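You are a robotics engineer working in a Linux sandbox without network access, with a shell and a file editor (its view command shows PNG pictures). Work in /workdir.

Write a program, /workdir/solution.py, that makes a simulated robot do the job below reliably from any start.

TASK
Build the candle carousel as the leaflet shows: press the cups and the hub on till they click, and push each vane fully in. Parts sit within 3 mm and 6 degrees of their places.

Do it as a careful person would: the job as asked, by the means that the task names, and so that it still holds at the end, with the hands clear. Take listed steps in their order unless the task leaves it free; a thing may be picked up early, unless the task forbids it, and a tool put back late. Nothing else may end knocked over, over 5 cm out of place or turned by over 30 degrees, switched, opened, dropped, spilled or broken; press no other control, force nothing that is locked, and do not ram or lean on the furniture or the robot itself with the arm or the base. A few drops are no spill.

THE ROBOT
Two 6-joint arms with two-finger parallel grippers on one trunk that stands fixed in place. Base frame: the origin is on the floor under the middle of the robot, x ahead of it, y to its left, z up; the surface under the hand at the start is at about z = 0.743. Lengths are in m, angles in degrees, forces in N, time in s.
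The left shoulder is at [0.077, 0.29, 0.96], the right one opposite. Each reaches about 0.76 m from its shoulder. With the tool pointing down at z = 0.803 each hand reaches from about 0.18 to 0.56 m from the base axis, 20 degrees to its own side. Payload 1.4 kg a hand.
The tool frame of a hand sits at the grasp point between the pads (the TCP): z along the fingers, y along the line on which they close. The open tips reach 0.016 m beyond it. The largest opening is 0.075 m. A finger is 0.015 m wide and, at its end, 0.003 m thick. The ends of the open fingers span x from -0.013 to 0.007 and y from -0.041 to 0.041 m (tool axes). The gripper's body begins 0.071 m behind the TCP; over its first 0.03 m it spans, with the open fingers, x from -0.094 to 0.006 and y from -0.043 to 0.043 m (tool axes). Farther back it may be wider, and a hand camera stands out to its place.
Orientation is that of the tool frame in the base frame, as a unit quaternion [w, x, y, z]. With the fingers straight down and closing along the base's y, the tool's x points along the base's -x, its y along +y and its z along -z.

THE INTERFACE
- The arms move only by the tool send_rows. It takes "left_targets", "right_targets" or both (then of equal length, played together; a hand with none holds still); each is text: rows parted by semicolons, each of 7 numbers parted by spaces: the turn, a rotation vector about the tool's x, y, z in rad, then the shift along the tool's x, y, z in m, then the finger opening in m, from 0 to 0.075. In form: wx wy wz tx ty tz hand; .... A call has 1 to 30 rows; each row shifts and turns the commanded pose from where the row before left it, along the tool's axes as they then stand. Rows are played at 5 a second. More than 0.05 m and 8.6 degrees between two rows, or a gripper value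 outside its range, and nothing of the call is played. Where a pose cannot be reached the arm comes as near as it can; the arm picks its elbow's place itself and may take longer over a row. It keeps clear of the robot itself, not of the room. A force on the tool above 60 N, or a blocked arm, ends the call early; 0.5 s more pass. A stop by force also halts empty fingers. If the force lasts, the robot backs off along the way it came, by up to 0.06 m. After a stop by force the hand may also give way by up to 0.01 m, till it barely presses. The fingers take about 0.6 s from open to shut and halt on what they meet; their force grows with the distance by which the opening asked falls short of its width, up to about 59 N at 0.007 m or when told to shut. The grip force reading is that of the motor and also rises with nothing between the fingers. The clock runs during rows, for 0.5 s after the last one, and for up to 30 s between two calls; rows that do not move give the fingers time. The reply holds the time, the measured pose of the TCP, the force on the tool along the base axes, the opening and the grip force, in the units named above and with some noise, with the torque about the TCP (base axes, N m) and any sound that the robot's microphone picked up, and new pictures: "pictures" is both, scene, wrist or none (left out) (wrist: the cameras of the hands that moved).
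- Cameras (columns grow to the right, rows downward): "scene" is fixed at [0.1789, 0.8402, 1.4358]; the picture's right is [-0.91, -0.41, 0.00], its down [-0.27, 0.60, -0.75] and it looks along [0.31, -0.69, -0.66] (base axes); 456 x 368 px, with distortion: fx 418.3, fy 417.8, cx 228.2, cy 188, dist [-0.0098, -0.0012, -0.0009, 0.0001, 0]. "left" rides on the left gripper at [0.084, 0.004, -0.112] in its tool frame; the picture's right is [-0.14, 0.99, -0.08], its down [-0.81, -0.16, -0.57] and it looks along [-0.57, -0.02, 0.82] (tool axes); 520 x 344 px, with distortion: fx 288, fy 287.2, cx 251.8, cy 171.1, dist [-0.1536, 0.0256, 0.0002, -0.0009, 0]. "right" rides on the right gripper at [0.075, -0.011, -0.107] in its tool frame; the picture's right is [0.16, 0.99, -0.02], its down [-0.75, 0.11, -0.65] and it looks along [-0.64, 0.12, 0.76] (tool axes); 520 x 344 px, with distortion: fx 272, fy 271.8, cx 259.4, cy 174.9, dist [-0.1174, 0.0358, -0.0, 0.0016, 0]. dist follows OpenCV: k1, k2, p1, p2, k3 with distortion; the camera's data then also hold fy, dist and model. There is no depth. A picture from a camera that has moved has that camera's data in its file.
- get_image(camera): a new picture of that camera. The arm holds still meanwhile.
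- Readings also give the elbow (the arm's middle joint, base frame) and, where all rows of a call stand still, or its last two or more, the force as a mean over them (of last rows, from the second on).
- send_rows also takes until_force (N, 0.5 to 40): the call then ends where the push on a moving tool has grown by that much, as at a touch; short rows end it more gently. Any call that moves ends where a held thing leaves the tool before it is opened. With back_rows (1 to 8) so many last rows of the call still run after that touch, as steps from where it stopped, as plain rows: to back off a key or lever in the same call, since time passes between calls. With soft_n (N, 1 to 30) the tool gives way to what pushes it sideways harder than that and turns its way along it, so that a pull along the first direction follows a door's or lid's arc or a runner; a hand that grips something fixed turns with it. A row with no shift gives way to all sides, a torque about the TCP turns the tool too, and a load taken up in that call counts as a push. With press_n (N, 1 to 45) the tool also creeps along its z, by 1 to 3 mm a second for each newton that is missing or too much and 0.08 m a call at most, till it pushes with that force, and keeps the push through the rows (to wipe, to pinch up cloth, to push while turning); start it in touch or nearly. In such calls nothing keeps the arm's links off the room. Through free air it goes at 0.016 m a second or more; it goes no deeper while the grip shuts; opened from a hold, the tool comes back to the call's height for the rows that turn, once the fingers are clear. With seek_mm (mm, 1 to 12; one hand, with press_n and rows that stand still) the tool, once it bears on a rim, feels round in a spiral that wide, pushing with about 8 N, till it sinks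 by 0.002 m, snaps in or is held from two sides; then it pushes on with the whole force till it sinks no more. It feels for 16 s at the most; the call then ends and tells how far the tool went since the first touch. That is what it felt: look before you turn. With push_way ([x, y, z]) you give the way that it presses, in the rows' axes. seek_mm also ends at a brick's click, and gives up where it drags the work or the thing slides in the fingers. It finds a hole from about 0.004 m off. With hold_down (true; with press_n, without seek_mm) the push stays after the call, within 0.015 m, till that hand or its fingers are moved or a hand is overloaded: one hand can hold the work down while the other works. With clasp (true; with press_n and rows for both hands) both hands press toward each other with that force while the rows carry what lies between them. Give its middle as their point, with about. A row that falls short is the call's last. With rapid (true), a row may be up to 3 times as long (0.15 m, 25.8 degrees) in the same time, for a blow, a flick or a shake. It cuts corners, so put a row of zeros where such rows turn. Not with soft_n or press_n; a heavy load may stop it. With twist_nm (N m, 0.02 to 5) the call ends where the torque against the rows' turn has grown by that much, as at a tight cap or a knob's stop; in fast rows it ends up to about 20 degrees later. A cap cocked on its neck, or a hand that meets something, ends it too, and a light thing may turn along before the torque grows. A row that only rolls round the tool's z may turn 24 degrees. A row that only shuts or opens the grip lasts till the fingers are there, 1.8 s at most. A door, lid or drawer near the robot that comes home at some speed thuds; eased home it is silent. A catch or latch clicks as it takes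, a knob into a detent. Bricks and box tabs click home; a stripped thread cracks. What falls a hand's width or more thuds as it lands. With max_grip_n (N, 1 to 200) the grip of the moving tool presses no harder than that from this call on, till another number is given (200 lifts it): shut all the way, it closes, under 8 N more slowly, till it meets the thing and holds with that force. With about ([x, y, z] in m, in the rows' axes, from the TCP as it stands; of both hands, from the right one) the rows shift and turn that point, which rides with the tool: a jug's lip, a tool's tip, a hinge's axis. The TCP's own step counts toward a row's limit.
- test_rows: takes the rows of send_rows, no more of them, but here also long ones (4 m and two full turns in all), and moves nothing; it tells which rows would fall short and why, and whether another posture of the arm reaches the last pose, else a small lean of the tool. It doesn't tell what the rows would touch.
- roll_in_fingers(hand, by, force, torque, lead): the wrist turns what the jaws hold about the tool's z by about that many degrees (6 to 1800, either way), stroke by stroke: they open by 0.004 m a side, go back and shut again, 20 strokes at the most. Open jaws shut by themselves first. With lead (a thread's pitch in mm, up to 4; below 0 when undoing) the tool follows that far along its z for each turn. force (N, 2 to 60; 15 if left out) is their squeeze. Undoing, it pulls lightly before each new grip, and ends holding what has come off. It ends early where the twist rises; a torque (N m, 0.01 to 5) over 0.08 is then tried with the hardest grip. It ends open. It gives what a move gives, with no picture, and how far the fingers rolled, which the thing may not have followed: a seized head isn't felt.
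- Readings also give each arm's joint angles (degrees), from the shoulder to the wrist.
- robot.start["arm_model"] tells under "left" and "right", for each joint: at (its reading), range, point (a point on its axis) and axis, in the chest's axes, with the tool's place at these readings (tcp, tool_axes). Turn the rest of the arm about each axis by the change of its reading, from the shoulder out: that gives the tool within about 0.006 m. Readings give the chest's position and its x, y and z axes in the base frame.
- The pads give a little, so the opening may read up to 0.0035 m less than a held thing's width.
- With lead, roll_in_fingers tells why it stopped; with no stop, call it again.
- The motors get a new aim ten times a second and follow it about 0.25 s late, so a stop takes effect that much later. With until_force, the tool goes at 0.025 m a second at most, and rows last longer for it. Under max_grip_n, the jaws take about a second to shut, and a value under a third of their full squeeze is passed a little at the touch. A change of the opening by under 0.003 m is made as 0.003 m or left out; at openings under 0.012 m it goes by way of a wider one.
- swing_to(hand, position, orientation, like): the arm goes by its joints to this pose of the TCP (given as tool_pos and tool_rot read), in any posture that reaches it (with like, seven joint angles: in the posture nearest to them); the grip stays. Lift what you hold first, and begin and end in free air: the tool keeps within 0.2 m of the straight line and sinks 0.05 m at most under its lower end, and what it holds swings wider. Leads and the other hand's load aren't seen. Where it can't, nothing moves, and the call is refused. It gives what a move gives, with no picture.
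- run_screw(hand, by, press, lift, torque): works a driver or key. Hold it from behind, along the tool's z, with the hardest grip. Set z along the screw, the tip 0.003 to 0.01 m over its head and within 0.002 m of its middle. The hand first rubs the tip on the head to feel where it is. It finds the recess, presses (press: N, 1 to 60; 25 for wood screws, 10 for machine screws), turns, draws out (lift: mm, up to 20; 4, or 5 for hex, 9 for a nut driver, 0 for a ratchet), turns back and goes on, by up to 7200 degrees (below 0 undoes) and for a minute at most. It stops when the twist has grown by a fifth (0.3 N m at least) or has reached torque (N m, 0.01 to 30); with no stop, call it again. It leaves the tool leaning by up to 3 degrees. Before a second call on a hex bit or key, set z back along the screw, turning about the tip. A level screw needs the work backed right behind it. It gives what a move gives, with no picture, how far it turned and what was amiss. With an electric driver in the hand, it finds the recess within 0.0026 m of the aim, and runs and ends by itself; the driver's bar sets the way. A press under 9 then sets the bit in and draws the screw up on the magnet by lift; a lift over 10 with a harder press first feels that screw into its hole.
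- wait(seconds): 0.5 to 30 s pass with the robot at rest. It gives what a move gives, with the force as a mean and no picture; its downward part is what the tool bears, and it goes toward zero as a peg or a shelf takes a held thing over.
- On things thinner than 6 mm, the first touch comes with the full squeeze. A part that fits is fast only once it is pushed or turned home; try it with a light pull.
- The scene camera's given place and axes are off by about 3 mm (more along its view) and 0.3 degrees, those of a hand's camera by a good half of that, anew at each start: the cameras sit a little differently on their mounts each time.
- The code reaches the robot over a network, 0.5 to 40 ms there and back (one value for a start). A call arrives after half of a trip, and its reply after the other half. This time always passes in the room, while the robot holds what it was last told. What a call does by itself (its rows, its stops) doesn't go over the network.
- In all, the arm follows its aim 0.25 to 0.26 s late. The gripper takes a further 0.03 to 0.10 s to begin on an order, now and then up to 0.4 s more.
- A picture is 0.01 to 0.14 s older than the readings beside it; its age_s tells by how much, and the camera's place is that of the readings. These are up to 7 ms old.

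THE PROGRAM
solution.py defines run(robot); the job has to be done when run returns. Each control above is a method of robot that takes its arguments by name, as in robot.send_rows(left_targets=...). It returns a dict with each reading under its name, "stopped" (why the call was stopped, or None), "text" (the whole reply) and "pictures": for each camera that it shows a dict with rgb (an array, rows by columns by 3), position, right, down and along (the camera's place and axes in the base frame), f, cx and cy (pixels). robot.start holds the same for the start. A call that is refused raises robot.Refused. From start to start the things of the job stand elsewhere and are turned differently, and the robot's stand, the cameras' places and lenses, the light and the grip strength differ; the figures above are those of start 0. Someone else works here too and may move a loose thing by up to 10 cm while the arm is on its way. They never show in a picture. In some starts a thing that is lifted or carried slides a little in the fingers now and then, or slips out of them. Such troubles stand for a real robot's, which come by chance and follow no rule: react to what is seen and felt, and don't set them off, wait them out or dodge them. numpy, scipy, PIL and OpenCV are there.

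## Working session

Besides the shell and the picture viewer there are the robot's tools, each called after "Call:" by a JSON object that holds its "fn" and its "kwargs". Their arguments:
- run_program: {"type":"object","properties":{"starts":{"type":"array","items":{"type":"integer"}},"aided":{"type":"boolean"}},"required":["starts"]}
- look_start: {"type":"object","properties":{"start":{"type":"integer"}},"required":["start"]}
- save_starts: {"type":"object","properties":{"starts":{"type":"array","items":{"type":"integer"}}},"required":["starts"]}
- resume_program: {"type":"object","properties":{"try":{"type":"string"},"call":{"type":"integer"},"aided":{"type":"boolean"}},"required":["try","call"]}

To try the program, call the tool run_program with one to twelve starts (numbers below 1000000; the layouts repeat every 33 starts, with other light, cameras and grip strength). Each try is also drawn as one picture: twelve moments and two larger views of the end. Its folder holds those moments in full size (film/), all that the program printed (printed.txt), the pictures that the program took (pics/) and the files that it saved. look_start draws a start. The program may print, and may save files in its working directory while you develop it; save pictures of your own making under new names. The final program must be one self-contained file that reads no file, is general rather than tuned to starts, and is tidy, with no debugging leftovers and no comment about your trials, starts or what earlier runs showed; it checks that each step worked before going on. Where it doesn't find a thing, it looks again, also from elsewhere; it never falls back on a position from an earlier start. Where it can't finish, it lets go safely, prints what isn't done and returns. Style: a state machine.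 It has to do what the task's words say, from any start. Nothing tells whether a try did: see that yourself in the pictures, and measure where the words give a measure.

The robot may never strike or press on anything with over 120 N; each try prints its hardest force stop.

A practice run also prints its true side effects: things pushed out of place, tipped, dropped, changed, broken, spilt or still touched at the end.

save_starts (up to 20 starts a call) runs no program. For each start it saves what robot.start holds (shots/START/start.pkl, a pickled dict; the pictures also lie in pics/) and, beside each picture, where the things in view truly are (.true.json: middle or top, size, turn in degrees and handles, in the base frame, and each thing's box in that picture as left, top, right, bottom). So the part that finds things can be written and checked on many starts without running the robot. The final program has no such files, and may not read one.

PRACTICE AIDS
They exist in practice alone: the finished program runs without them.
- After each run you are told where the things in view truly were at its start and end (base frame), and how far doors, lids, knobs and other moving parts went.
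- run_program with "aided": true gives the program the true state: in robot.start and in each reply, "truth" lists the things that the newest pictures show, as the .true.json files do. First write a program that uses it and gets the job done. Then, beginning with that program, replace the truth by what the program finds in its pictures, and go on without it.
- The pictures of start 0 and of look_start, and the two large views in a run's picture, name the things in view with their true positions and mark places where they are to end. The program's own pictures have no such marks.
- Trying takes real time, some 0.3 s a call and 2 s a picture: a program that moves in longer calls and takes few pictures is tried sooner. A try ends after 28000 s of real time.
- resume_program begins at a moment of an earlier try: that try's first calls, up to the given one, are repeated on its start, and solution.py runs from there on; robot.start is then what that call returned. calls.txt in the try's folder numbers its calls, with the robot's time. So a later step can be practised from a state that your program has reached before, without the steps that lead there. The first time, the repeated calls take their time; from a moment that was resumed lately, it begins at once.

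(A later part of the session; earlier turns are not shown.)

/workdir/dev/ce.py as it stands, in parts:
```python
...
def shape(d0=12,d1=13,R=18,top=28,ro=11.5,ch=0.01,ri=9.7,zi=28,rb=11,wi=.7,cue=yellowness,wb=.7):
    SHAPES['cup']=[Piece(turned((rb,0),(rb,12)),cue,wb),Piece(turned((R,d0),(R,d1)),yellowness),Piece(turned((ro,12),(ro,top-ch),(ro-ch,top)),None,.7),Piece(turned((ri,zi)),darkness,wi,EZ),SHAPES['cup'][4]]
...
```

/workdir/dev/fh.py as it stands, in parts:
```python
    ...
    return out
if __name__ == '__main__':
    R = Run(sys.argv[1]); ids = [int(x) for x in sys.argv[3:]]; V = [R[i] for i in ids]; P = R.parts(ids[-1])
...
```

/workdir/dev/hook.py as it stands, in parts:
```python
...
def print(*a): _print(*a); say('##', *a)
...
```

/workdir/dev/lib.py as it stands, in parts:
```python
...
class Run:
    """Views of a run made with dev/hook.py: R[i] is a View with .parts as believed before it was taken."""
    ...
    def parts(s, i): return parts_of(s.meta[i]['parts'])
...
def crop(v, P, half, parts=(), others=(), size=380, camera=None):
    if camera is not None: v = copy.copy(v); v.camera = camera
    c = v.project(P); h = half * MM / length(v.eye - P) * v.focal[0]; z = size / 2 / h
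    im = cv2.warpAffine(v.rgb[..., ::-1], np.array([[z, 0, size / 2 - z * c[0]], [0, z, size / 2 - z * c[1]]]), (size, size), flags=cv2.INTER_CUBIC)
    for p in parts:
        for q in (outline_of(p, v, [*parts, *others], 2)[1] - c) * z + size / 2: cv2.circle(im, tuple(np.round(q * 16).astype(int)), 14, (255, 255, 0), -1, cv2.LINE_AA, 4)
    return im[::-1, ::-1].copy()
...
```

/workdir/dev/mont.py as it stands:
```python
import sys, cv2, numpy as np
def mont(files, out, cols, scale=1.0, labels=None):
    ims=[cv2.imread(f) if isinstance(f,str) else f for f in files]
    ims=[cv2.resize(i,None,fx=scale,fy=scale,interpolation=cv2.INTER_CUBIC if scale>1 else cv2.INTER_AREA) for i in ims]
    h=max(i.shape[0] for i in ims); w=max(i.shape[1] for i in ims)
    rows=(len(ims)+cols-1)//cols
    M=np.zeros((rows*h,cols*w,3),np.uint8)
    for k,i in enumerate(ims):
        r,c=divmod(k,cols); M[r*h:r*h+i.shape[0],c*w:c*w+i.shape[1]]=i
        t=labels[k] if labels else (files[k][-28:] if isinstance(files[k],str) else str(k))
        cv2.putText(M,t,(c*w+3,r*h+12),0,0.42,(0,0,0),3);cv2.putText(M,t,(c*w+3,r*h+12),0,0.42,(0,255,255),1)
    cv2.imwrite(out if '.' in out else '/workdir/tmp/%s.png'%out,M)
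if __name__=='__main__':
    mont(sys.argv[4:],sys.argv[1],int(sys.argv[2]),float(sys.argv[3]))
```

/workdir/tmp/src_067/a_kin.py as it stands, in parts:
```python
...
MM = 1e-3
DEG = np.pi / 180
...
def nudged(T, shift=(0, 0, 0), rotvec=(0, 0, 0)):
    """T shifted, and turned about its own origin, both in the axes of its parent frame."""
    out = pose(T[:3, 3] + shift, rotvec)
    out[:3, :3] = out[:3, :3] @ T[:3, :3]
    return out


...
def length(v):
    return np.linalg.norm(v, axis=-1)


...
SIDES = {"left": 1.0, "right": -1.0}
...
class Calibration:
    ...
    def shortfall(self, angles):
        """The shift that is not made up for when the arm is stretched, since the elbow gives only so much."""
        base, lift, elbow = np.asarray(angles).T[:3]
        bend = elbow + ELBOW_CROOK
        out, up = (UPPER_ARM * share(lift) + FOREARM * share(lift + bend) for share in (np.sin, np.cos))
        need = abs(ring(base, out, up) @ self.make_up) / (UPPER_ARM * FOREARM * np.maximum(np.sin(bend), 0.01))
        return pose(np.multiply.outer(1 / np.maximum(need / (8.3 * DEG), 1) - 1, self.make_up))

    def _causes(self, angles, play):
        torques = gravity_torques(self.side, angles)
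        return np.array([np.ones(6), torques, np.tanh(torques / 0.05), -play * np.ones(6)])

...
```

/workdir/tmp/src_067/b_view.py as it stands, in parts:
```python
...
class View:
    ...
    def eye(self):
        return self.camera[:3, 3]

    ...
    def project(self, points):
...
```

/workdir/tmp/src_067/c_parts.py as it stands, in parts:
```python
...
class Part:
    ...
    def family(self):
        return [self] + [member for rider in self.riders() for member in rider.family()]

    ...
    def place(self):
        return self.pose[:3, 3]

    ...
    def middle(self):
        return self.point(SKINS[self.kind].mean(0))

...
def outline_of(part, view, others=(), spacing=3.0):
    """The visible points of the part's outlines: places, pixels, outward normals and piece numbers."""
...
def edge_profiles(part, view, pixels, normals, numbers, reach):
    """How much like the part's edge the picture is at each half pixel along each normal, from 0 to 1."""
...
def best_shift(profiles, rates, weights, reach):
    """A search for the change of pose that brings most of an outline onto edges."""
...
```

```bash
cd /workdir/dev; export OMP_NUM_THREADS=1; cat > _t.py <<'E'
from lib import *
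for run in sorted(glob.glob('/workdir/runs/06[3-7]_start*') + glob.glob('/workdir/runs/05[48]_start*')):
    R = Run(run.split('/')[-1])
    if not R.S: continue
    for side in SIDES:
        c = R.cals[side]; out = []
        for i, m in enumerate(R.meta):
            if m['side'] == side and i >= 28:
                bent = m['angles'] + (c._causes(m['angles'], m['play']) * c.values[:4]).sum(0); s = length(c.shortfall(bent)[:3, 3])
                if s > 2.5 * MM: out.append('%d:%.0f/r%.0f' % (i, s * 1000, m['angles'][5] / DEG))
        if out: print(run[-12:], side, (c.values[0] / DEG).round(1), (c.make_up * 1000).round(0), *out[:16])
E
python _t.py; timeout 400 python pnp.py 067_start130 281 282 283 291 324 325
```

```text
054_start111 right [-0.4  0.9  0.3  1.6  1.9  0.9] [12. -5.  3.] 71:4/r55 72:8/r55 74:3/r55 78:4/r55 80:4/r55 82:5/r57
054_start112 left [-0.1  0.2  0.1  1.7 -1.2  1. ] [12.  3. -0.] 208:4/r-103 243:4/r-94 267:3/r-2 269:3/r-70 271:3/r90 274:6/r-101 275:3/r-102 309:4/r-97 355:3/r-103
054_start112 right [ 0.3  0.1  0.3  1.4 -2.1 -3.4] [12.  7.  0.] 283:4/r4
054_start113 right [ 0.4 -0.1  0.5  0.4 -1.1 -0.6] [9. 2. 1.] 189:3/r3 192:3/r3
054_start115 left [ 0.5  0.3  0.3 -6.7 -1.4  1.5] [-22.   1.   6.] 79:5/r-0 222:5/r-96 223:5/r-95 225:4/r-103 226:3/r100 227:7/r-2 228:8/r-101 229:6/r98 259:6/r-102 260:6/r-100 261:7/r-100 280:12/r-2 281:7/r-4 282:8/r-4 308:5/r-80 309:5/r-79
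054_start118 left [ 0.2  0.5  0.3  2.1 -0.2 -3.9] [14.  3.  1.] 270:5/r-90
058_start125 left [ 0.   0.  -0.1  2.3 -0.8  0.7] [14.  2. -2.] 319:6/r-63 341:3/r77 343:5/r-2 344:5/r64 348:4/r51 349:3/r-1 350:7/r41 353:3/r78 355:5/r-2 356:6/r64 367:4/r-68 413:4/r-48 427:4/r-2
058_start125 right [-0.   0.6  0.3  1.8 -0.5 -0.5] [13.  2.  2.] 221:3/r65
058_start128 left [-0.4  0.4 -0.1 -4.7  0.2 -5.3] [-16.   5.   4.] 147:8/r61 149:8/r61 151:8/r61 153:8/r61 222:11/r-103 223:10/r-103 224:6/r-102 238:5/r61 242:4/r4 246:5/r94 266:3/r62 269:4/r4 270:3/r-7 271:6/r-7 273:4/r94 295:3/r61
058_start128 right [ 0.6  0.1  0.7  1.8 -2.  -0. ] [15.  3.  1.] 116:6/r0 197:7/r57 250:8/r-34 281:6/r-34
058_start131 right [ 0.2  0.2 -0.6  3.2 -0.6 -1.2] [15.  2. -4.] 63:3/r90 65:3/r91 144:7/r-19
058_start138 right [ 0.1  0.   0.4  3.9 -1.8 -4.6] [22.  9. -2.] 41:6/r114 42:7/r6 152:12/r5 154:3/r-2 155:6/r-3 208:3/r7 209:7/r7 281:11/r-79 282:10/r-78 283:12/r-77
063_start120 left [ 0.2  1.   0.1 -3.6 -1.5 -0.2] [-10.   4.   7.] 285:3/r-101
063_start157 right [ 0.2 -0.1  0.8  1.4 -2.1  0.7] [14.  5.  1.] 90:3/r-95 136:5/r-7 145:4/r0
063_start170 right [ 0.3  0.4  0.1  1.7 -0.7 -2.1] [12.  2.  0.] 83:3/r-53 314:5/r63 336:7/r-66 352:4/r102
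064_start170 right [ 0.3  0.6 -0.8  2.4 -0.7 -2.1] [11.  2. -3.] 106:3/r112
066_start134 left [-0.   0.6  0.   2.9 -0.9  0.3] [17.  2. -0.] 260:7/r-96 261:7/r-97 355:8/r-94 356:7/r-94 359:5/r-100 360:8/r27 364:5/r-96 365:4/r-96 366:7/r-96
066_start135 right [-0.2 -0.6  0.4 -5.8  0.2 -2.1] [-18.   2.   2.] 43:5/r106 45:5/r105 47:5/r105 49:6/r105 149:3/r2
067_start130 left [ 0.4 -0.2  0.2  3.1 -1.6 -2.4] [18.  5. -3.] 82:3/r-74 282:12/r-87 283:9/r-88 288:4/r-86 289:5/r89 291:14/r-87 292:3/r1 296:3/r-85 297:4/r89 299:12/r-87 304:4/r-85 305:4/r89 307:13/r-87 312:4/r-86 313:5/r89 315:12/r-87
067_start136 right [-0.2 -0.3  0.1  2.5  1.1 -4.1] [15.  1. -3.] 162:4/r5
067_start139 left [-0.1 -0.  -0.1 -4.4 -0.4 -1.7] [-14.   3.   2.] 65:3/r42 159:6/r27 312:8/r-90 313:6/r-90 340:8/r-98 341:7/r-100 342:3/r-100
067_start142 left [-0.1  0.2 -0.2  6.6  1.7  1. ] [31. -5. -7.] 32:3/r-95 37:3/r3 39:3/r3 41:4/r3 43:4/r3 45:6/r-7 46:6/r-8 47:7/r-7 48:8/r-7 50:8/r-7 52:8/r-7 54:8/r-7 76:8/r82 78:8/r82 80:8/r82 82:8/r82
067_start143 left [ 0.5  0.5  0.5 -4.4 -3.  -2.8] [-12.   8.   7.] 82:3/r-3 220:3/r2 363:6/r-116
067_start143 right [-0.2  0.3  0.4  2.4  2.4 -4.9] [17. -2.  1.] 45:4/r3 46:3/r3 47:7/r3
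067_start145 left [-0.   0.2 -0.1  1.8 -1.2  1.1] [12.  3. -1.] 221:3/r-103 248:4/r-94 279:5/r-92
067_start145 right [ 0.3  0.1  0.1  1.3 -2.1 -3. ] [11.  7. -0.] 60:5/r23 67:4/r-100
281 l [-12.  42. -20.  44.   2.   1.] model [-0.6  6.4 -9.3] err [ 0.5 -0.2  0.7 -0.   0.1  0. ] 49 0.4
282 l [ -3.  70. -58.  75.  -7. -87.] model [-9.4  0.8 -3.4] err None 0 0.0
283 l [ -4.  68. -49.  67.  -7. -88.] model [-6.3  3.9 -4.1] err None 0 0.0
291 l [ -3.  72. -62.  76.  -7. -87.] model [-10.7   0.6  -3.6] err None 0 0.0
324 l [ -6.  70. -60.  76.   2. -89.] model [-10.3   1.4  -3.9] err None 0 0.0
325 l [ -7.  67. -48.  68.   1. -89.] model [-6.1  4.4 -4.5] err None 0 0.0
```

```bash
cd /workdir/dev; export OMP_NUM_THREADS=1; cat > ce5.py <<'E'
from lib import *
def cam_err(v,P,others):
    w=copy.copy(v); tot=np.zeros(3)
    for reach,DD in ((45,np.diag([7,7,4])*MM),(12,np.eye(3)*2.5*MM),(6,np.eye(3)*1.0*MM)):
        rates,prof=[],[]
        for p in P:
            pts,px,nr,nu=outline_of(p,w,others)
            if len(px)<5: continue
            rates.append(-((w.project(pts[:,None]+np.eye(3)*1e-5)-px[:,None])*nr[:,None]).sum(2)/1e-5); prof.append(edge_profiles(p,w,px,nr,nu,reach))
        if not rates: return None
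        rates,prof=np.concatenate(rates),np.concatenate(prof); x=DD@best_shift(prof,rates@DD,np.ones(len(rates)),reach); tot+=x; w.camera=nudged(w.camera,x)
    k=np.clip(np.round(2*(rates@x+reach)).astype(int),1,prof.shape[1]-2); hit=np.max([prof[np.arange(len(k)),k+j] for j in(-1,0,1)],0)>0.4
    cov=np.linalg.inv(rates[hit].T@rates[hit]/4+np.eye(3)/0.02**2)
    return tot,hit.mean(),np.sqrt(np.diag(cov))
if __name__ == '__main__':
  for run in sys.argv[1:]:
    R = Run(run); out = []
    for i, m in enumerate(R.meta):
        c = R.cals[m['side']]; bent = m['angles'] + (c._causes(m['angles'], m['play']) * c.values[:4]).sum(0); s = c.shortfall(bent)[:3, 3]
        if i < 28 or length(s) < 3.5 * MM: continue
        v = R[i]; now = R.parts(i); P = [p for p in R.parts(max(i - 3, 28)) if any(q.kind == p.kind and length(q.place - p.place) < 25 * MM for q in now) and (p.seat or p.place[2] < R.S['table'] + 0.025)]
        r = cam_err(v, P, P); R.cache.clear()
        if r and r[1] > 0.55 and r[2].max() < 3 * MM:
            print(run[-3:], m['side'][0], i, (m['angles'] / DEG).round(0), 'D', (c.make_up * 1000).round(0), 'model', (s * 1000).round(1), 'err', (r[0] * 1000).round(1), '%.2f' % r[1], flush=True)
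            out.append(dict(run=run, side=m['side'], i=i, values=c.values, angles=m['angles'], play=m['play'], e=r[0], s=s, eye=v.eye))
    pickle.dump(out, open(f'/workdir/tmp/c5_{run}.pkl', 'wb'))
E
(timeout 500 python ce5.py 054_start11{1,2,5,8} 058_start1{25,28,31,38} > ../tmp/o1.txt 2>&1 & timeout 500 python ce5.py 063_start170 066_start13{4,5} 067_start1{30,39,42,43,45} > ../tmp/o2.txt 2>&1; wait); cat ../tmp/o1.txt ../tmp/o2.txt | sed 's/  */ /g'
```

```text
111 r 71 [ 21. 68. -54. 62. -19. 55.] D [12. -5. 3.] model [-3.5 1.3 -0.9] err [ 2. -4.8 0.5] 0.61
111 r 72 [ 20. 70. -64. 70. -19. 55.] D [12. -5. 3.] model [-7.4 2.7 -1.9] err [-0.6 -2.2 -2.1] 0.56
111 r 80 [ 21. 68. -53. 61. -17. 55.] D [12. -5. 3.] model [-3.2 1.2 -0.8] err [ 1.3 -3. 2. ] 0.59
111 r 82 [ 22. 66. -56. 68. -17. 57.] D [12. -5. 3.] model [-4.5 1.6 -1.1] err [ 2. 1.7 -1.5] 0.60
112 l 208 [ -3. 63. -54. 77. -7. -103.] D [12. 3. -0.] model [-4.3 -1.1 0.2] err [ 3.2 2.6 -0.2] 0.94
112 l 243 [ -6. 66. -53. 75. 1. -94.] D [12. 3. -0.] model [-4. -1.1 0.1] err [-0.9 2.8 4.3] 0.82
112 l 274 [ 1. 70. -57. 72. -15. -101.] D [12. 3. -0.] model [-5.8 -1.5 0.2] err [ 3. 3.5 -0.5] 1.00
112 l 309 [ 3. 60. -51. 81. 18. -97.] D [12. 3. -0.] model [-3.5 -0.9 0.1] err [3.8 1.3 2. ] 1.00
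115 l 79 [-60. 62. -53. 58. -0. -0.] D [-22. 1. 6.] model [ 4.6 -0.1 -1.3] err [-4.9 0.7 1.9] 0.84
115 l 222 [ -3. 52. -26. 70. 10. -96.] D [-22. 1. 6.] model [ 4.7 -0.1 -1.3] err [ 1.9 0.9 -0.9] 1.00
115 l 223 [ -3. 54. -23. 66. 9. -95.] D [-22. 1. 6.] model [ 4.4 -0.1 -1.2] err [ 1.9 1.2 -0.3] 0.98
115 l 225 [ -25. 51. -31. 83. 41. -103.] D [-22. 1. 6.] model [ 4.1 -0.1 -1.2] err [-2.1 1.7 0.9] 1.00
115 l 227 [ -2. 54. -33. 65. 2. -2.] D [-22. 1. 6.] model [ 6.7 -0.2 -1.9] err [ 1.8 -0.8 -1.3] 0.95
115 l 228 [ -9. 56. -34. 79. 31. -101.] D [-22. 1. 6.] model [ 7.3 -0.2 -2.1] err [-0.7 1.4 -0.1] 0.99
115 l 229 [ 7. 54. -31. 78. -28. 98.] D [-22. 1. 6.] model [ 6.2 -0.1 -1.7] err [-2.4 0.3 -0.2] 0.75
115 l 259 [ -7. 54. -30. 75. 17. -102.] D [-22. 1. 6.] model [ 6. -0.1 -1.7] err [ 0.8 0.5 -1.7] 0.99
115 l 260 [ -6. 56. -28. 70. 17. -100.] D [-22. 1. 6.] model [ 5.8 -0.1 -1.6] err [ 1.2 2.7 -2.3] 0.93
115 l 261 [ -5. 51. -33. 80. 17. -100.] D [-22. 1. 6.] model [ 6.4 -0.1 -1.8] err [ 1.4 0.9 -0.2] 0.72
115 l 280 [ -2. 58. -48. 65. 2. -2.] D [-22. 1. 6.] model [11.5 -0.3 -3.2] err [-0.2 -0.9 -0.3] 0.98
115 l 281 [ -1. 56. -30. 45. 2. -4.] D [-22. 1. 6.] model [ 6.3 -0.1 -1.8] err [ 2.5 -0.6 0.3] 0.97
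115 l 282 [ -1. 60. -32. 43. 2. -4.] D [-22. 1. 6.] model [ 7.4 -0.2 -2.1] err [ 3.3 -0.3 -0.8] 0.96
115 l 308 [ 13. 53. -28. 69. 10. -80.] D [-22. 1. 6.] model [ 4.8 -0.1 -1.4] err [ 3.7 0.3 -1.9] 1.00
115 l 309 [ 13. 55. -26. 65. 9. -79.] D [-22. 1. 6.] model [ 4.7 -0.1 -1.3] err [ 4. 1.1 -1.5] 0.99
115 l 310 [ 13. 52. -34. 76. 10. -79.] D [-22. 1. 6.] model [ 6.1 -0.1 -1.7] err [ 3. 0.8 -2.2] 1.00
115 l 361 [ 8. 52. -36. 60. 2. -2.] D [-22. 1. 6.] model [ 6.9 -0.2 -1.9] err [ 0.3 -1.7 0.3] 1.00
115 l 362 [ 5. 69. -60. 85. 25. -88.] D [-22. 1. 6.] model [16.2 -0.4 -4.5] err [ 1.5 0.9 -3.4] 1.00
115 l 363 [ 6. 71. -57. 80. 25. -87.] D [-22. 1. 6.] model [15.5 -0.4 -4.4] err [ 1.2 1.1 -3. ] 1.00
118 l 270 [ -2. 59. -48. 77. 8. -90.] D [14. 3. 1.] model [-5. -1. -0.4] err [ 2.8 1.6 -1.3] 1.00
125 l 319 [ 1. 64. -54. 64. 30. -63.] D [14. 2. -2.] model [-6.1 -0.7 1. ] err [-0.7 1. 0.1] 0.96
125 l 343 [ 6. 64. -48. 41. 2. -2.] D [14. 2. -2.] model [-4.5 -0.5 0.7] err [-12.5 3.2 8.9] 0.96
125 l 344 [ 20. 68. -49. 49. -46. 64.] D [14. 2. -2.] model [-4.8 -0.6 0.8] err [1.2 1.7 0.1] 0.76
125 l 348 [ 18. 61. -49. 51. -32. 51.] D [14. 2. -2.] model [-4.2 -0.5 0.7] err [ 0.8 -9.9 -1.6] 0.83
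125 l 350 [ 14. 71. -54. 35. -37. 41.] D [14. 2. -2.] model [-6.5 -0.8 1.1] err [ 0.1 -1.3 -1.7] 0.98
125 l 355 [ 5. 65. -49. 42. 2. -2.] D [14. 2. -2.] model [-4.9 -0.6 0.8] err [-13.1 4.3 8.5] 0.96
125 l 356 [ 19. 70. -54. 51. -46. 64.] D [14. 2. -2.] model [-6.3 -0.7 1. ] err [ 0.7 2.8 -1.2] 0.74
125 l 367 [ -3. 63. -47. 56. 39. -68.] D [14. 2. -2.] model [-3.8 -0.4 0.6] err [-1.3 -0.6 1.8] 0.55
125 l 427 [ 4. 57. -47. 56. 2. -2.] D [14. 2. -2.] model [-3.5 -0.4 0.6] err [0.6 0.6 0.9] 1.00
128 r 116 [ 2. 58. -49. 58. 2. 0.] D [15. 3. 1.] model [-5.8 -1.3 -0.3] err [ 1.2 -1.7 -1.9] 0.95
128 l 147 [-29. 62. -53. 59. -45. 61.] D [-16. 5. 4.] model [ 7.6 -2.6 -2. ] err [-6.6 -6.1 -2. ] 0.75
128 l 149 [-29. 62. -53. 59. -45. 61.] D [-16. 5. 4.] model [ 7.5 -2.5 -2. ] err [-6.5 -6.8 -2.2] 0.74
128 l 151 [-29. 62. -53. 59. -45. 61.] D [-16. 5. 4.] model [ 7.5 -2.5 -2. ] err [-6.5 -6.6 -2.1] 0.74
128 l 153 [-29. 62. -53. 59. -45. 61.] D [-16. 5. 4.] model [ 7.5 -2.5 -2. ] err [-6.6 -6.7 -2.1] 0.76
128 l 222 [ -21. 71. -59. 83. -1. -103.] D [-16. 5. 4.] model [10.1 -3.4 -2.7] err [-3.4 -6.7 -4.2] 0.99
128 l 223 [ -21. 72. -57. 79. -1. -103.] D [-16. 5. 4.] model [ 9.4 -3.1 -2.5] err [-3.3 -6.3 -3.3] 0.97
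128 l 224 [ -21. 59. -46. 80. -1. -102.] D [-16. 5. 4.] model [ 5.4 -1.8 -1.4] err [-3.2 -4.6 -0.7] 0.90
128 l 238 [-31. 44. -51. 76. -46. 61.] D [-16. 5. 4.] model [ 4.2 -1.4 -1.1] err [-2.3 -6.1 0.1] 0.79
128 l 242 [-22. 58. -40. 46. 0. 4.] D [-16. 5. 4.] model [ 3.6 -1.2 -1. ] err [-2.3 -3.9 -1.1] 0.91
128 l 246 [ -9. 62. -43. 74. -40. 94.] D [-16. 5. 4.] model [ 4.7 -1.6 -1.3] err [-3.9 -4. -0.4] 0.77
128 r 250 [ 34. 67. -57. 52. 22. -34.] D [15. 3. 1.] model [-8. -1.8 -0.5] err [ 5.6 -4.9 -3.8] 0.79
128 l 269 [-21. 62. -40. 32. 0. 4.] D [-16. 5. 4.] model [ 4. -1.3 -1.1] err [-1.9 -4.6 -1.2] 0.95
128 l 271 [-22. 73. -43. 16. 14. -7.] D [-16. 5. 4.] model [ 5.5 -1.9 -1.5] err [-1.2 -5.7 -1.3] 0.84
128 l 273 [ -9. 60. -39. 72. -40. 94.] D [-16. 5. 4.] model [ 3.4 -1.1 -0.9] err [-3.8 -8. -0.7] 0.71
128 r 281 [ 35. 63. -50. 48. 22. -34.] D [15. 3. 1.] model [-5.8 -1.3 -0.3] err [ 3.6 -3.1 -1. ] 0.65
128 l 303 [-14. 66. -51. 83. 16. -95.] D [-16. 5. 4.] model [ 7.5 -2.5 -2. ] err [-2.3 -5.4 -2.9] 0.97
128 l 304 [-13. 67. -47. 77. 16. -95.] D [-16. 5. 4.] model [ 6.3 -2.1 -1.7] err [-1.5 -4.6 -1.9] 0.96
128 l 323 [-31. 43. -49. 75. -46. 62.] D [-16. 5. 4.] model [ 3.4 -1.1 -0.9] err [-4.4 -6.1 -1.5] 0.80
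128 l 328 [ -9. 66. -39. 37. 2. 1.] D [-16. 5. 4.] model [ 4.1 -1.4 -1.1] err [-0.1 -4.7 -1.2] 0.88
128 l 336 [-18. 61. -39. 74. 24. -86.] D [-16. 5. 4.] model [ 3.6 -1.2 -1. ] err [-0.5 -1.4 -0.8] 0.94
128 l 338 [-15. 58. -43. 79. 24. -84.] D [-16. 5. 4.] model [ 4.4 -1.5 -1.2] err [-5.5 -5.8 3.2] 0.99
128 l 352 [-32. 45. -52. 76. -45. 61.] D [-16. 5. 4.] model [ 4.7 -1.6 -1.3] err [-3. 8.7 1.7] 0.65
128 l 365 [-18. 62. -42. 75. 24. -86.] D [-16. 5. 4.] model [ 4.6 -1.5 -1.2] err [-0.6 -1.5 -0.7] 0.99
128 l 366 [-16. 63. -39. 70. 24. -85.] D [-16. 5. 4.] model [ 3.8 -1.3 -1. ] err [-0.9 -1.4 -0.4] 0.98
128 l 383 [-32. 43. -49. 75. -45. 61.] D [-16. 5. 4.] model [ 3.5 -1.2 -1. ] err [-1.1 -7.1 -0.3] 0.72
128 l 391 [-32. 44. -50. 75. -45. 61.] D [-16. 5. 4.] model [ 3.7 -1.2 -1. ] err [-3.2 -3.6 -1.6] 0.79
128 l 395 [-31. 43. -49. 75. -45. 61.] D [-16. 5. 4.] model [ 3.3 -1.1 -0.9] err [ -4. -11.7 -1.1] 0.83
131 r 144 [ 17. 66. -51. 30. 20. -19.] D [15. 2. -4.] model [-6.7 -0.9 1.8] err [ 1.7 4.6 -2.8] 0.92
138 r 41 [ -9. 54. -30. 74. -37. 114.] D [22. 9. -2.] model [-5.5 -2.1 0.6] err [2.2 3.6 0.8] 0.82
138 r 42 [ 20. 45. -28. 48. 2. 6.] D [22. 9. -2.] model [-6.3 -2.4 0.6] err [ 1.3 3.4 -2. ] 0.96
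138 r 152 [ -7. 50. -50. 45. 1. 5.] D [22. 9. -2.] model [-11.4 -4.3 1.2] err [-2. 9. -3.2] 0.89
138 r 209 [ 49. 51. -35. 50. 2. 7.] D [22. 9. -2.] model [-6.7 -2.6 0.7] err [ 1.7 1.9 -2.5] 0.96
138 r 281 [ 46. 63. -43. 64. 18. -79.] D [22. 9. -2.] model [-10.7 -4.1 1.1] err [0.6 0.4 1.7] 0.97
138 r 282 [ 47. 63. -38. 58. 18. -78.] D [22. 9. -2.] model [-9. -3.4 0.9] err [ 1.7 -0.3 1.8] 0.96
138 r 283 [ 47. 60. -47. 69. 18. -77.] D [22. 9. -2.] model [-11.6 -4.4 1.2] err [-0.8 5.4 -4.6] 0.91
170 r 314 [ 49. 70. -60. 67. -20. 63.] D [12. 2. 0.] model [-5.3 -1. -0.2] err [ 2.4 -0.2 0.9] 0.78
170 r 336 [ 51. 62. -64. 84. 6. -66.] D [12. 2. 0.] model [-6.7 -1.2 -0.2] err [5.4 0.1 3.6] 0.76
170 r 352 [ 6. 64. -49. 78. -29. 102.] D [12. 2. 0.] model [-3.5 -0.6 -0.1] err [ 2. -0.3 -0.7] 0.98
134 l 260 [ 10. 67. -48. 66. -15. -96.] D [17. 2. -0.] model [-7.4 -1. 0.1] err [ 1.4 3.1 -1. ] 0.98
134 l 261 [ 9. 69. -45. 61. -15. -97.] D [17. 2. -0.] model [-6.5 -0.9 0.1] err [ 1.3 2.5 -1.3] 0.96
134 l 355 [ 13. 68. -51. 70. -7. -94.] D [17. 2. -0.] model [-8.4 -1.2 0.1] err [-0.2 3.3 -2.8] 1.00
134 l 356 [ 12. 69. -48. 65. -7. -94.] D [17. 2. -0.] model [-7.3 -1. 0.1] err [ 0.3 2.1 -1.1] 1.00
135 r 43 [ 18. 61. -44. 79. -0. 106.] D [-18. 2. 2.] model [ 5.4 -0.5 -0.7] err [-1.3 2.9 1.7] 0.80
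135 r 45 [ 17. 62. -41. 75. -0. 105.] D [-18. 2. 2.] model [ 4.8 -0.5 -0.7] err [-1.3 3.2 1.1] 0.74
135 r 47 [ 18. 63. -41. 74. -0. 105.] D [-18. 2. 2.] model [ 4.8 -0.5 -0.7] err [-0.3 1.9 0.2] 0.73
135 r 49 [ 17. 61. -46. 80. 0. 105.] D [-18. 2. 2.] model [ 6.1 -0.6 -0.8] err [0.1 1.7 0.5] 0.86
130 l 282 [ -3. 70. -58. 75. -7. -87.] D [18. 5. -3.] model [-11.9 -3.2 1.9] err [ 0. -19.7 -2.3] 0.80
130 l 283 [ -4. 68. -49. 67. -7. -88.] D [18. 5. -3.] model [-8.9 -2.4 1.4] err [ 0.6 -14.8 -0.3] 0.94
130 l 288 [-22. 61. -41. 65. 41. -86.] D [18. 5. -3.] model [-3.8 -1. 0.6] err [ 3.7 3.1 -0.3] 0.96
130 l 289 [ 4. 58. -35. 61. -38. 89.] D [18. 5. -3.] model [-4.5 -1.2 0.7] err [-0.9 -1.9 0.3] 0.76
130 l 291 [ -3. 72. -62. 76. -7. -87.] D [18. 5. -3.] model [-13.2 -3.5 2.1] err [ 5.4 -22.9 -4.2] 0.88
130 l 297 [ 4. 57. -34. 60. -38. 89.] D [18. 5. -3.] model [-4.1 -1.1 0.6] err [ 0.3 -1.1 0.8] 0.75
130 l 299 [ -3. 68. -56. 73. -7. -87.] D [18. 5. -3.] model [-11. -3. 1.7] err [ 4.8 -17.3 -4.5] 0.86
130 l 304 [-22. 61. -41. 65. 41. -85.] D [18. 5. -3.] model [-3.6 -1. 0.6] err [3.6 2.7 0.3] 0.96
130 l 305 [ 4. 57. -34. 61. -38. 89.] D [18. 5. -3.] model [-4.2 -1.1 0.7] err [ 0.2 -0.3 0.6] 0.75
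130 l 307 [ -3. 70. -59. 75. -7. -87.] D [18. 5. -3.] model [-12.3 -3.3 1.9] err [ 4.9 -20.6 -3.2] 0.86
130 l 312 [-22. 61. -41. 65. 41. -86.] D [18. 5. -3.] model [-3.7 -1. 0.6] err [ 3.8 3.7 -0. ] 0.97
130 l 313 [ 4. 58. -35. 61. -39. 89.] D [18. 5. -3.] model [-4.4 -1.2 0.7] err [-0.1 -1.6 1.2] 0.77
130 l 315 [ -3. 69. -56. 74. -7. -87.] D [18. 5. -3.] model [-11.2 -3. 1.8] err [ 4.6 -23.2 0.6] 0.88
130 l 322 [ 4. 56. -32. 60. -38. 89.] D [18. 5. -3.] model [-3.5 -0.9 0.6] err [ 1.1 -0.2 0.6] 0.76
130 l 324 [ -6. 70. -60. 76. 2. -89.] D [18. 5. -3.] model [-12.3 -3.3 1.9] err [ 4.7 -19.9 -2.3] 0.77
130 l 325 [ -7. 67. -48. 68. 1. -89.] D [18. 5. -3.] model [-8.2 -2.2 1.3] err [ 4.1 -11.1 -3.1] 0.78
130 l 399 [ 6. 61. -35. 41. -1. 11.] D [18. 5. -3.] model [-4.9 -1.3 0.8] err [ 3.2 -0.6 -0.3] 0.97
139 l 312 [ 8. 71. -58. 82. 1. -90.] D [-14. 3. 2.] model [ 7.8 -1.6 -1.2] err [ 4.6 -1.7 -0.7] 1.00
139 l 313 [ 8. 71. -53. 76. 1. -90.] D [-14. 3. 2.] model [ 6. -1.2 -1. ] err [ 4.5 -2. -1. ] 1.00
139 l 340 [ -0. 72. -57. 76. -15. -98.] D [-14. 3. 2.] model [ 7.7 -1.5 -1.2] err [ 2.8 -0.4 -1.1] 1.00
139 l 341 [ -1. 74. -54. 71. -15. -100.] D [-14. 3. 2.] model [ 6.8 -1.4 -1.1] err [ 3.4 0.2 -1.5] 1.00
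142 l 41 [-43. 44. -7. 46. -2. 3.] D [31. -5. -7.] model [-3.6 0.6 0.8] err [-2.5 0.9 -0.9] 0.86
142 l 43 [-43. 41. -10. 52. -2. 3.] D [31. -5. -7.] model [-3.7 0.6 0.8] err [-0.9 0.7 -1.5] 0.92
142 l 45 [-51. 49. -20. 54. -3. -7.] D [31. -5. -7.] model [-5.4 0.9 1.2] err [ 1.2 3.2 -1.7] 0.82
142 l 46 [-51. 52. -19. 50. -2. -8.] D [31. -5. -7.] model [-5.5 0.9 1.2] err [-0. 1.8 -1.8] 0.85
142 l 47 [-51. 47. -26. 61. -3. -7.] D [31. -5. -7.] model [-6.8 1.1 1.5] err [-1.8 1.8 -1.3] 0.90
142 l 48 [-23. 41. -9. 50. -2. -7.] D [31. -5. -7.] model [-7.8 1.3 1.7] err [ 0.7 2.1 -0.4] 0.92
142 l 50 [-23. 43. -7. 46. -2. -7.] D [31. -5. -7.] model [-7.7 1.3 1.7] err [-0. 0.5 -0.3] 0.91
142 l 52 [-23. 44. -6. 45. -2. -7.] D [31. -5. -7.] model [-7.8 1.3 1.7] err [-0.1 0.5 -0.2] 0.90
142 l 54 [-23. 41. -9. 50. -2. -7.] D [31. -5. -7.] model [-7.6 1.3 1.7] err [-1.1 0.4 -0.5] 0.92
142 l 76 [-13. 43. -1. 35. -62. 82.] D [31. -5. -7.] model [-7.2 1.2 1.6] err [-1.1 -0.1 -0.4] 0.70
142 l 78 [-13. 43. -1. 35. -62. 82.] D [31. -5. -7.] model [-7.2 1.2 1.6] err [-1.1 0.3 -0.3] 0.70
142 l 80 [-13. 43. -1. 35. -62. 82.] D [31. -5. -7.] model [-7.2 1.2 1.6] err [-0.7 0.6 -0.3] 0.72
142 l 82 [-13. 43. -1. 35. -62. 82.] D [31. -5. -7.] model [-7.2 1.2 1.6] err [-0.9 0.6 -0.7] 0.72
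142 l 114 [-26. 39. -11. 25. -5. 4.] D [31. -5. -7.] model [-7.4 1.2 1.6] err [-1.4 0.1 -0.5] 0.77
142 l 116 [-25. 40. -8. 21. -5. 4.] D [31. -5. -7.] model [-7. 1.2 1.5] err [-1.9 -0.3 -0.1] 0.74
142 l 118 [-25. 40. -7. 19. -5. 4.] D [31. -5. -7.] model [-6.9 1.1 1.5] err [-1.9 -0.2 -0.1] 0.74
142 l 120 [-25. 34. 0. 19. -6. 5.] D [31. -5. -7.] model [-3.9 0.7 0.9] err [-1.5 -0. 0.6] 0.75
142 l 172 [-53. 48. -19. 13. -0. -4.] D [31. -5. -7.] model [-4. 0.7 0.9] err [-1. 0.2 -0.3] 0.80
142 l 174 [-52. 58. -15. -14. 4. -6.] D [31. -5. -7.] model [-4.9 0.8 1.1] err [-1.1 1. 0.7] 0.72
142 l 176 [-15. 38. 4. 27. -53. 70.] D [31. -5. -7.] model [-5.5 0.9 1.2] err [-0.3 1.8 -1.4] 0.75
142 l 178 [-15. 41. 3. 25. -54. 71.] D [31. -5. -7.] model [-6.1 1. 1.3] err [-0.7 1.2 -1.2] 0.72
142 l 180 [-15. 42. 5. 22. -54. 71.] D [31. -5. -7.] model [-6. 1. 1.3] err [-1.8 -0.5 -1.9] 0.65
142 l 182 [-15. 42. 4. 23. -54. 72.] D [31. -5. -7.] model [-6.2 1. 1.4] err [-1.4 -1.9 -0.1] 0.69
142 l 184 [-10. 41. 2. 32. -55. 79.] D [31. -5. -7.] model [-6.5 1.1 1.4] err [-0.4 -2.3 0.3] 0.71
142 l 187 [ -7. 37. -20. 74. -41. 103.] D [31. -5. -7.] model [-9.7 1.6 2.1] err [ 1.6 -1.6 -0.4] 0.86
142 l 201 [ 2. 38. -12. 37. -2. -2.] D [31. -5. -7.] model [-8. 1.3 1.7] err [ 0.9 -1.3 -1.1] 0.97
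142 l 202 [ 5. 61. -44. 67. 6. -99.] D [31. -5. -7.] model [-19.8 3.3 4.3] err [ 0.2 4.3 -4.6] 0.98
142 l 203 [ 5. 62. -39. 61. 6. -99.] D [31. -5. -7.] model [-18.4 3. 4. ] err [ 0.5 1.3 -4.2] 0.98
142 l 204 [ 5. 63. -56. 76. 6. -99.] D [31. -5. -7.] model [-23.5 3.9 5.2] err [-0.3 0.4 -6.4] 0.88
142 l 222 [ -1. 43. -10. 54. 14. -105.] D [31. -5. -7.] model [-8.8 1.5 1.9] err [ 1.7 0. -1.1] 0.98
142 l 223 [ 1. 44. -6. 48. 14. -104.] D [31. -5. -7.] model [-8.3 1.4 1.8] err [ 1.5 0.7 -0.8] 0.97
142 l 224 [ 1. 39. -13. 60. 14. -103.] D [31. -5. -7.] model [-8.5 1.4 1.9] err [ 0.4 0.8 -1. ] 0.85
142 l 241 [ 6. 48. -24. 29. -1. -2.] D [31. -5. -7.] model [-12.5 2.1 2.7] err [ 0.4 0.2 -2.8] 0.94
142 l 242 [ 6. 57. -29. 25. 2. -7.] D [31. -5. -7.] model [-15. 2.5 3.3] err [ 1.4 -1.1 -3.2] 0.94
142 l 243 [ 7. 63. -36. 26. 2. -7.] D [31. -5. -7.] model [-17.5 2.9 3.8] err [ 1.6 -0. -4.5] 0.90
142 l 245 [ 24. 47. -16. 68. -39. 112.] D [31. -5. -7.] model [-7. 1.2 1.5] err [ 7. -4.2 -0.2] 0.81
142 l 253 [ 8. 41. -5. 47. -2. -84.] D [31. -5. -7.] model [-6.6 1.1 1.5] err [-0.5 -1.6 1.6] 0.91
142 l 254 [ 8. 44. -3. 42. -2. -84.] D [31. -5. -7.] model [-6.7 1.1 1.5] err [-0.6 -1.1 0.1] 0.92
142 l 255 [ 8. 38. -9. 54. -3. -83.] D [31. -5. -7.] model [-6.8 1.1 1.5] err [-0.6 -6.3 4.7] 0.79
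142 l 278 [18. 36. -9. 36. -2. -2.] D [31. -5. -7.] model [-4.2 0.7 0.9] err [ 3.8 -0.5 -1.7] 0.98
142 l 279 [ 20. 59. -39. 62. 6. -83.] D [31. -5. -7.] model [-16.4 2.7 3.6] err [ 0. 3. -5.] 0.98
142 l 280 [ 21. 60. -35. 56. 6. -83.] D [31. -5. -7.] model [-15.2 2.5 3.3] err [ 1.1 0.3 -4.3] 0.98
142 l 281 [ 21. 62. -54. 73. 6. -83.] D [31. -5. -7.] model [-21.7 3.6 4.8] err [ 0.1 0.2 -7.6] 1.00
142 l 304 [ -6. 27. -22. 56. -28. 23.] D [31. -5. -7.] model [-6.4 1.1 1.4] err [ 1.3 -1.6 -0.8] 0.72
142 l 329 [ 19. 48. -24. 28. -2. -2.] D [31. -5. -7.] model [-10.6 1.8 2.3] err [ 1.4 -3.9 -1.1] 0.97
142 l 330 [ 22. 51. -16. 13. -7. 6.] D [31. -5. -7.] model [-8.3 1.4 1.8] err [ 2.7 -1.7 -1.6] 0.96
142 l 331 [ 22. 57. -22. 12. -7. 6.] D [31. -5. -7.] model [-11. 1.8 2.4] err [ 2.9 -1.1 -2.4] 0.95
142 l 340 [ -6. 27. -22. 56. -28. 23.] D [31. -5. -7.] model [-6.4 1.1 1.4] err [ 2. -1.4 -0.7] 0.79
142 l 369 [ -7. 34. -36. 71. -10. -67.] D [31. -5. -7.] model [-12.6 2.1 2.8] err [-0.9 0.7 -0.7] 0.94
142 l 379 [ -7. 29. -26. 58. -28. 24.] D [31. -5. -7.] model [-7.8 1.3 1.7] err [ 2.6 0.1 -1.9] 0.81
143 r 45 [ 13. 61. -41. 67. -2. 3.] D [17. -2. 1.] model [-4.2 0.6 -0.2] err [ 1.7 -1.9 2.1] 0.90
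143 r 47 [ 13. 61. -50. 76. -2. 3.] D [17. -2. 1.] model [-7. 1. -0.3] err [-0.1 -1.6 0.6] 0.89
143 l 363 [ -67. 57. -60. 75. 36. -116.] D [-12. 8. 7.] model [ 4.1 -3. -2.3] err [-4.3 4.1 2.1] 0.68
145 r 60 [ 20. 63. -55. 81. 3. 23.] D [11. 7. -0.] model [-4.2 -2.8 0.1] err [ 0.5 2.7 -0.2] 0.88
145 r 67 [ 52. 62. -51. 76. 4. -100.] D [11. 7. -0.] model [-3. -2. 0.1] err [-0.2 3.9 1. ] 0.69
145 l 248 [ -6. 66. -55. 76. 1. -94.] D [12. 3. -1.] model [-4.2 -1. 0.4] err [-4.6 -2.6 8.8] 0.70
145 l 279 [ -3. 68. -56. 75. -7. -92.] D [12. 3. -1.] model [-4.7 -1.1 0.5] err [1.8 1.9 0.1] 1.00
```

```bash
cd /workdir/dev; export OMP_NUM_THREADS=1; cat > _t.py <<'E'
from lib import *
R = Run('067_start129'); n = len(R); print(n)
ids = list(range(n - 8, n - 4)); P = R.parts(n - 4); hub = [p for p in P if p.kind == 'hub'][0]
mont([crop(R[i], hub.middle(), 150, hub.family(), P, 800) for i in ids], 'a', 2, 1, ['%d' % i for i in ids])
for i in ids: print(i, (R[i].eye - hub.middle()) * 1000)
E
python _t.py; cat > vs.py <<'E'
import re, glob, sys, numpy as np
rows = []
for r in sorted(sum((glob.glob('/workdir/runs/%s_start*' % n) for n in sys.argv[1:]), [])):
    T = None; mine = []
    for l in open(r + '/dev.txt'):
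        if 'true vanes' in l: T = [(float(a), float(b)) for a, b in re.findall(r'(-?\d+):(-?[\d.]+)', l)]
        m = re.match(r'  audit t\d+ c\d+ \[(.*?)\]\[(.*?)\]', l)
        if m and T and len(T) >= 4:
            for v, h in zip(map(float, m[1].split()), map(float, m[2].split())):
                t = [b for a, b in T if abs((a - h + 180) % 360 - 180) < 8]
                if t and t[0] < 5: mine.append((h, v - t[0]))
    if mine: a = np.array(mine)[:, 1]; print(r[-12:], len(a), '%.1f +- %.1f' % (a.mean(), a.std()), end=' | ')
    rows += mine
rows = np.array(rows); print()
for h in range(-180, 180, 20):
    a = rows[(rows[:, 0] >= h) & (rows[:, 0] < h + 20), 1]
    if len(a): print(h, len(a), '%.1f +- %.1f' % (a.mean(), a.std()), end=' | ')
E
python vs.py 066 067
```

```text
567
559 [-136.54  182.63  153.34]
560 [ 41.61 293.53  13.19]
561 [-172.18  -80.35  186.06]
562 [ -99.69 -279.43   11.33]
066_start132 36 1.5 +- 0.8 | 066_start133 36 1.5 +- 0.5 | 066_start134 29 1.2 +- 0.6 | 066_start135 26 1.4 +- 0.4 | 067_start127 22 1.2 +- 0.8 | 067_start129 96 1.6 +- 0.9 | 067_start130 29 1.0 +- 0.5 | 067_start136 28 1.4 +- 0.3 | 067_start139 6 1.6 +- 1.0 | 067_start140 24 0.8 +- 0.6 | 067_start141 25 1.1 +- 0.6 | 067_start142 37 1.4 +- 0.6 | 067_start143 29 1.2 +- 0.5 | 067_start145 25 1.0 +- 0.4 | 067_start146 29 1.3 +- 0.4 | 067_start185 37 1.3 +- 0.5 | 
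-180 24 1.0 +- 0.5 | -160 43 1.2 +- 0.5 | -140 37 1.5 +- 0.6 | -120 20 1.0 +- 0.5 | -100 33 1.3 +- 0.4 | -80 31 1.4 +- 0.5 | -60 17 1.2 +- 0.4 | -40 37 1.2 +- 0.4 | -20 33 1.7 +- 0.8 | 0 14 2.3 +- 1.3 | 20 29 1.5 +- 0.5 | 40 38 2.0 +- 0.9 | 60 9 1.2 +- 0.6 | 80 18 0.9 +- 0.5 | 100 32 1.1 +- 0.5 | 120 25 1.0 +- 0.5 | 140 30 1.1 +- 0.6 | 160 44 1.0 +- 0.5 | 
```

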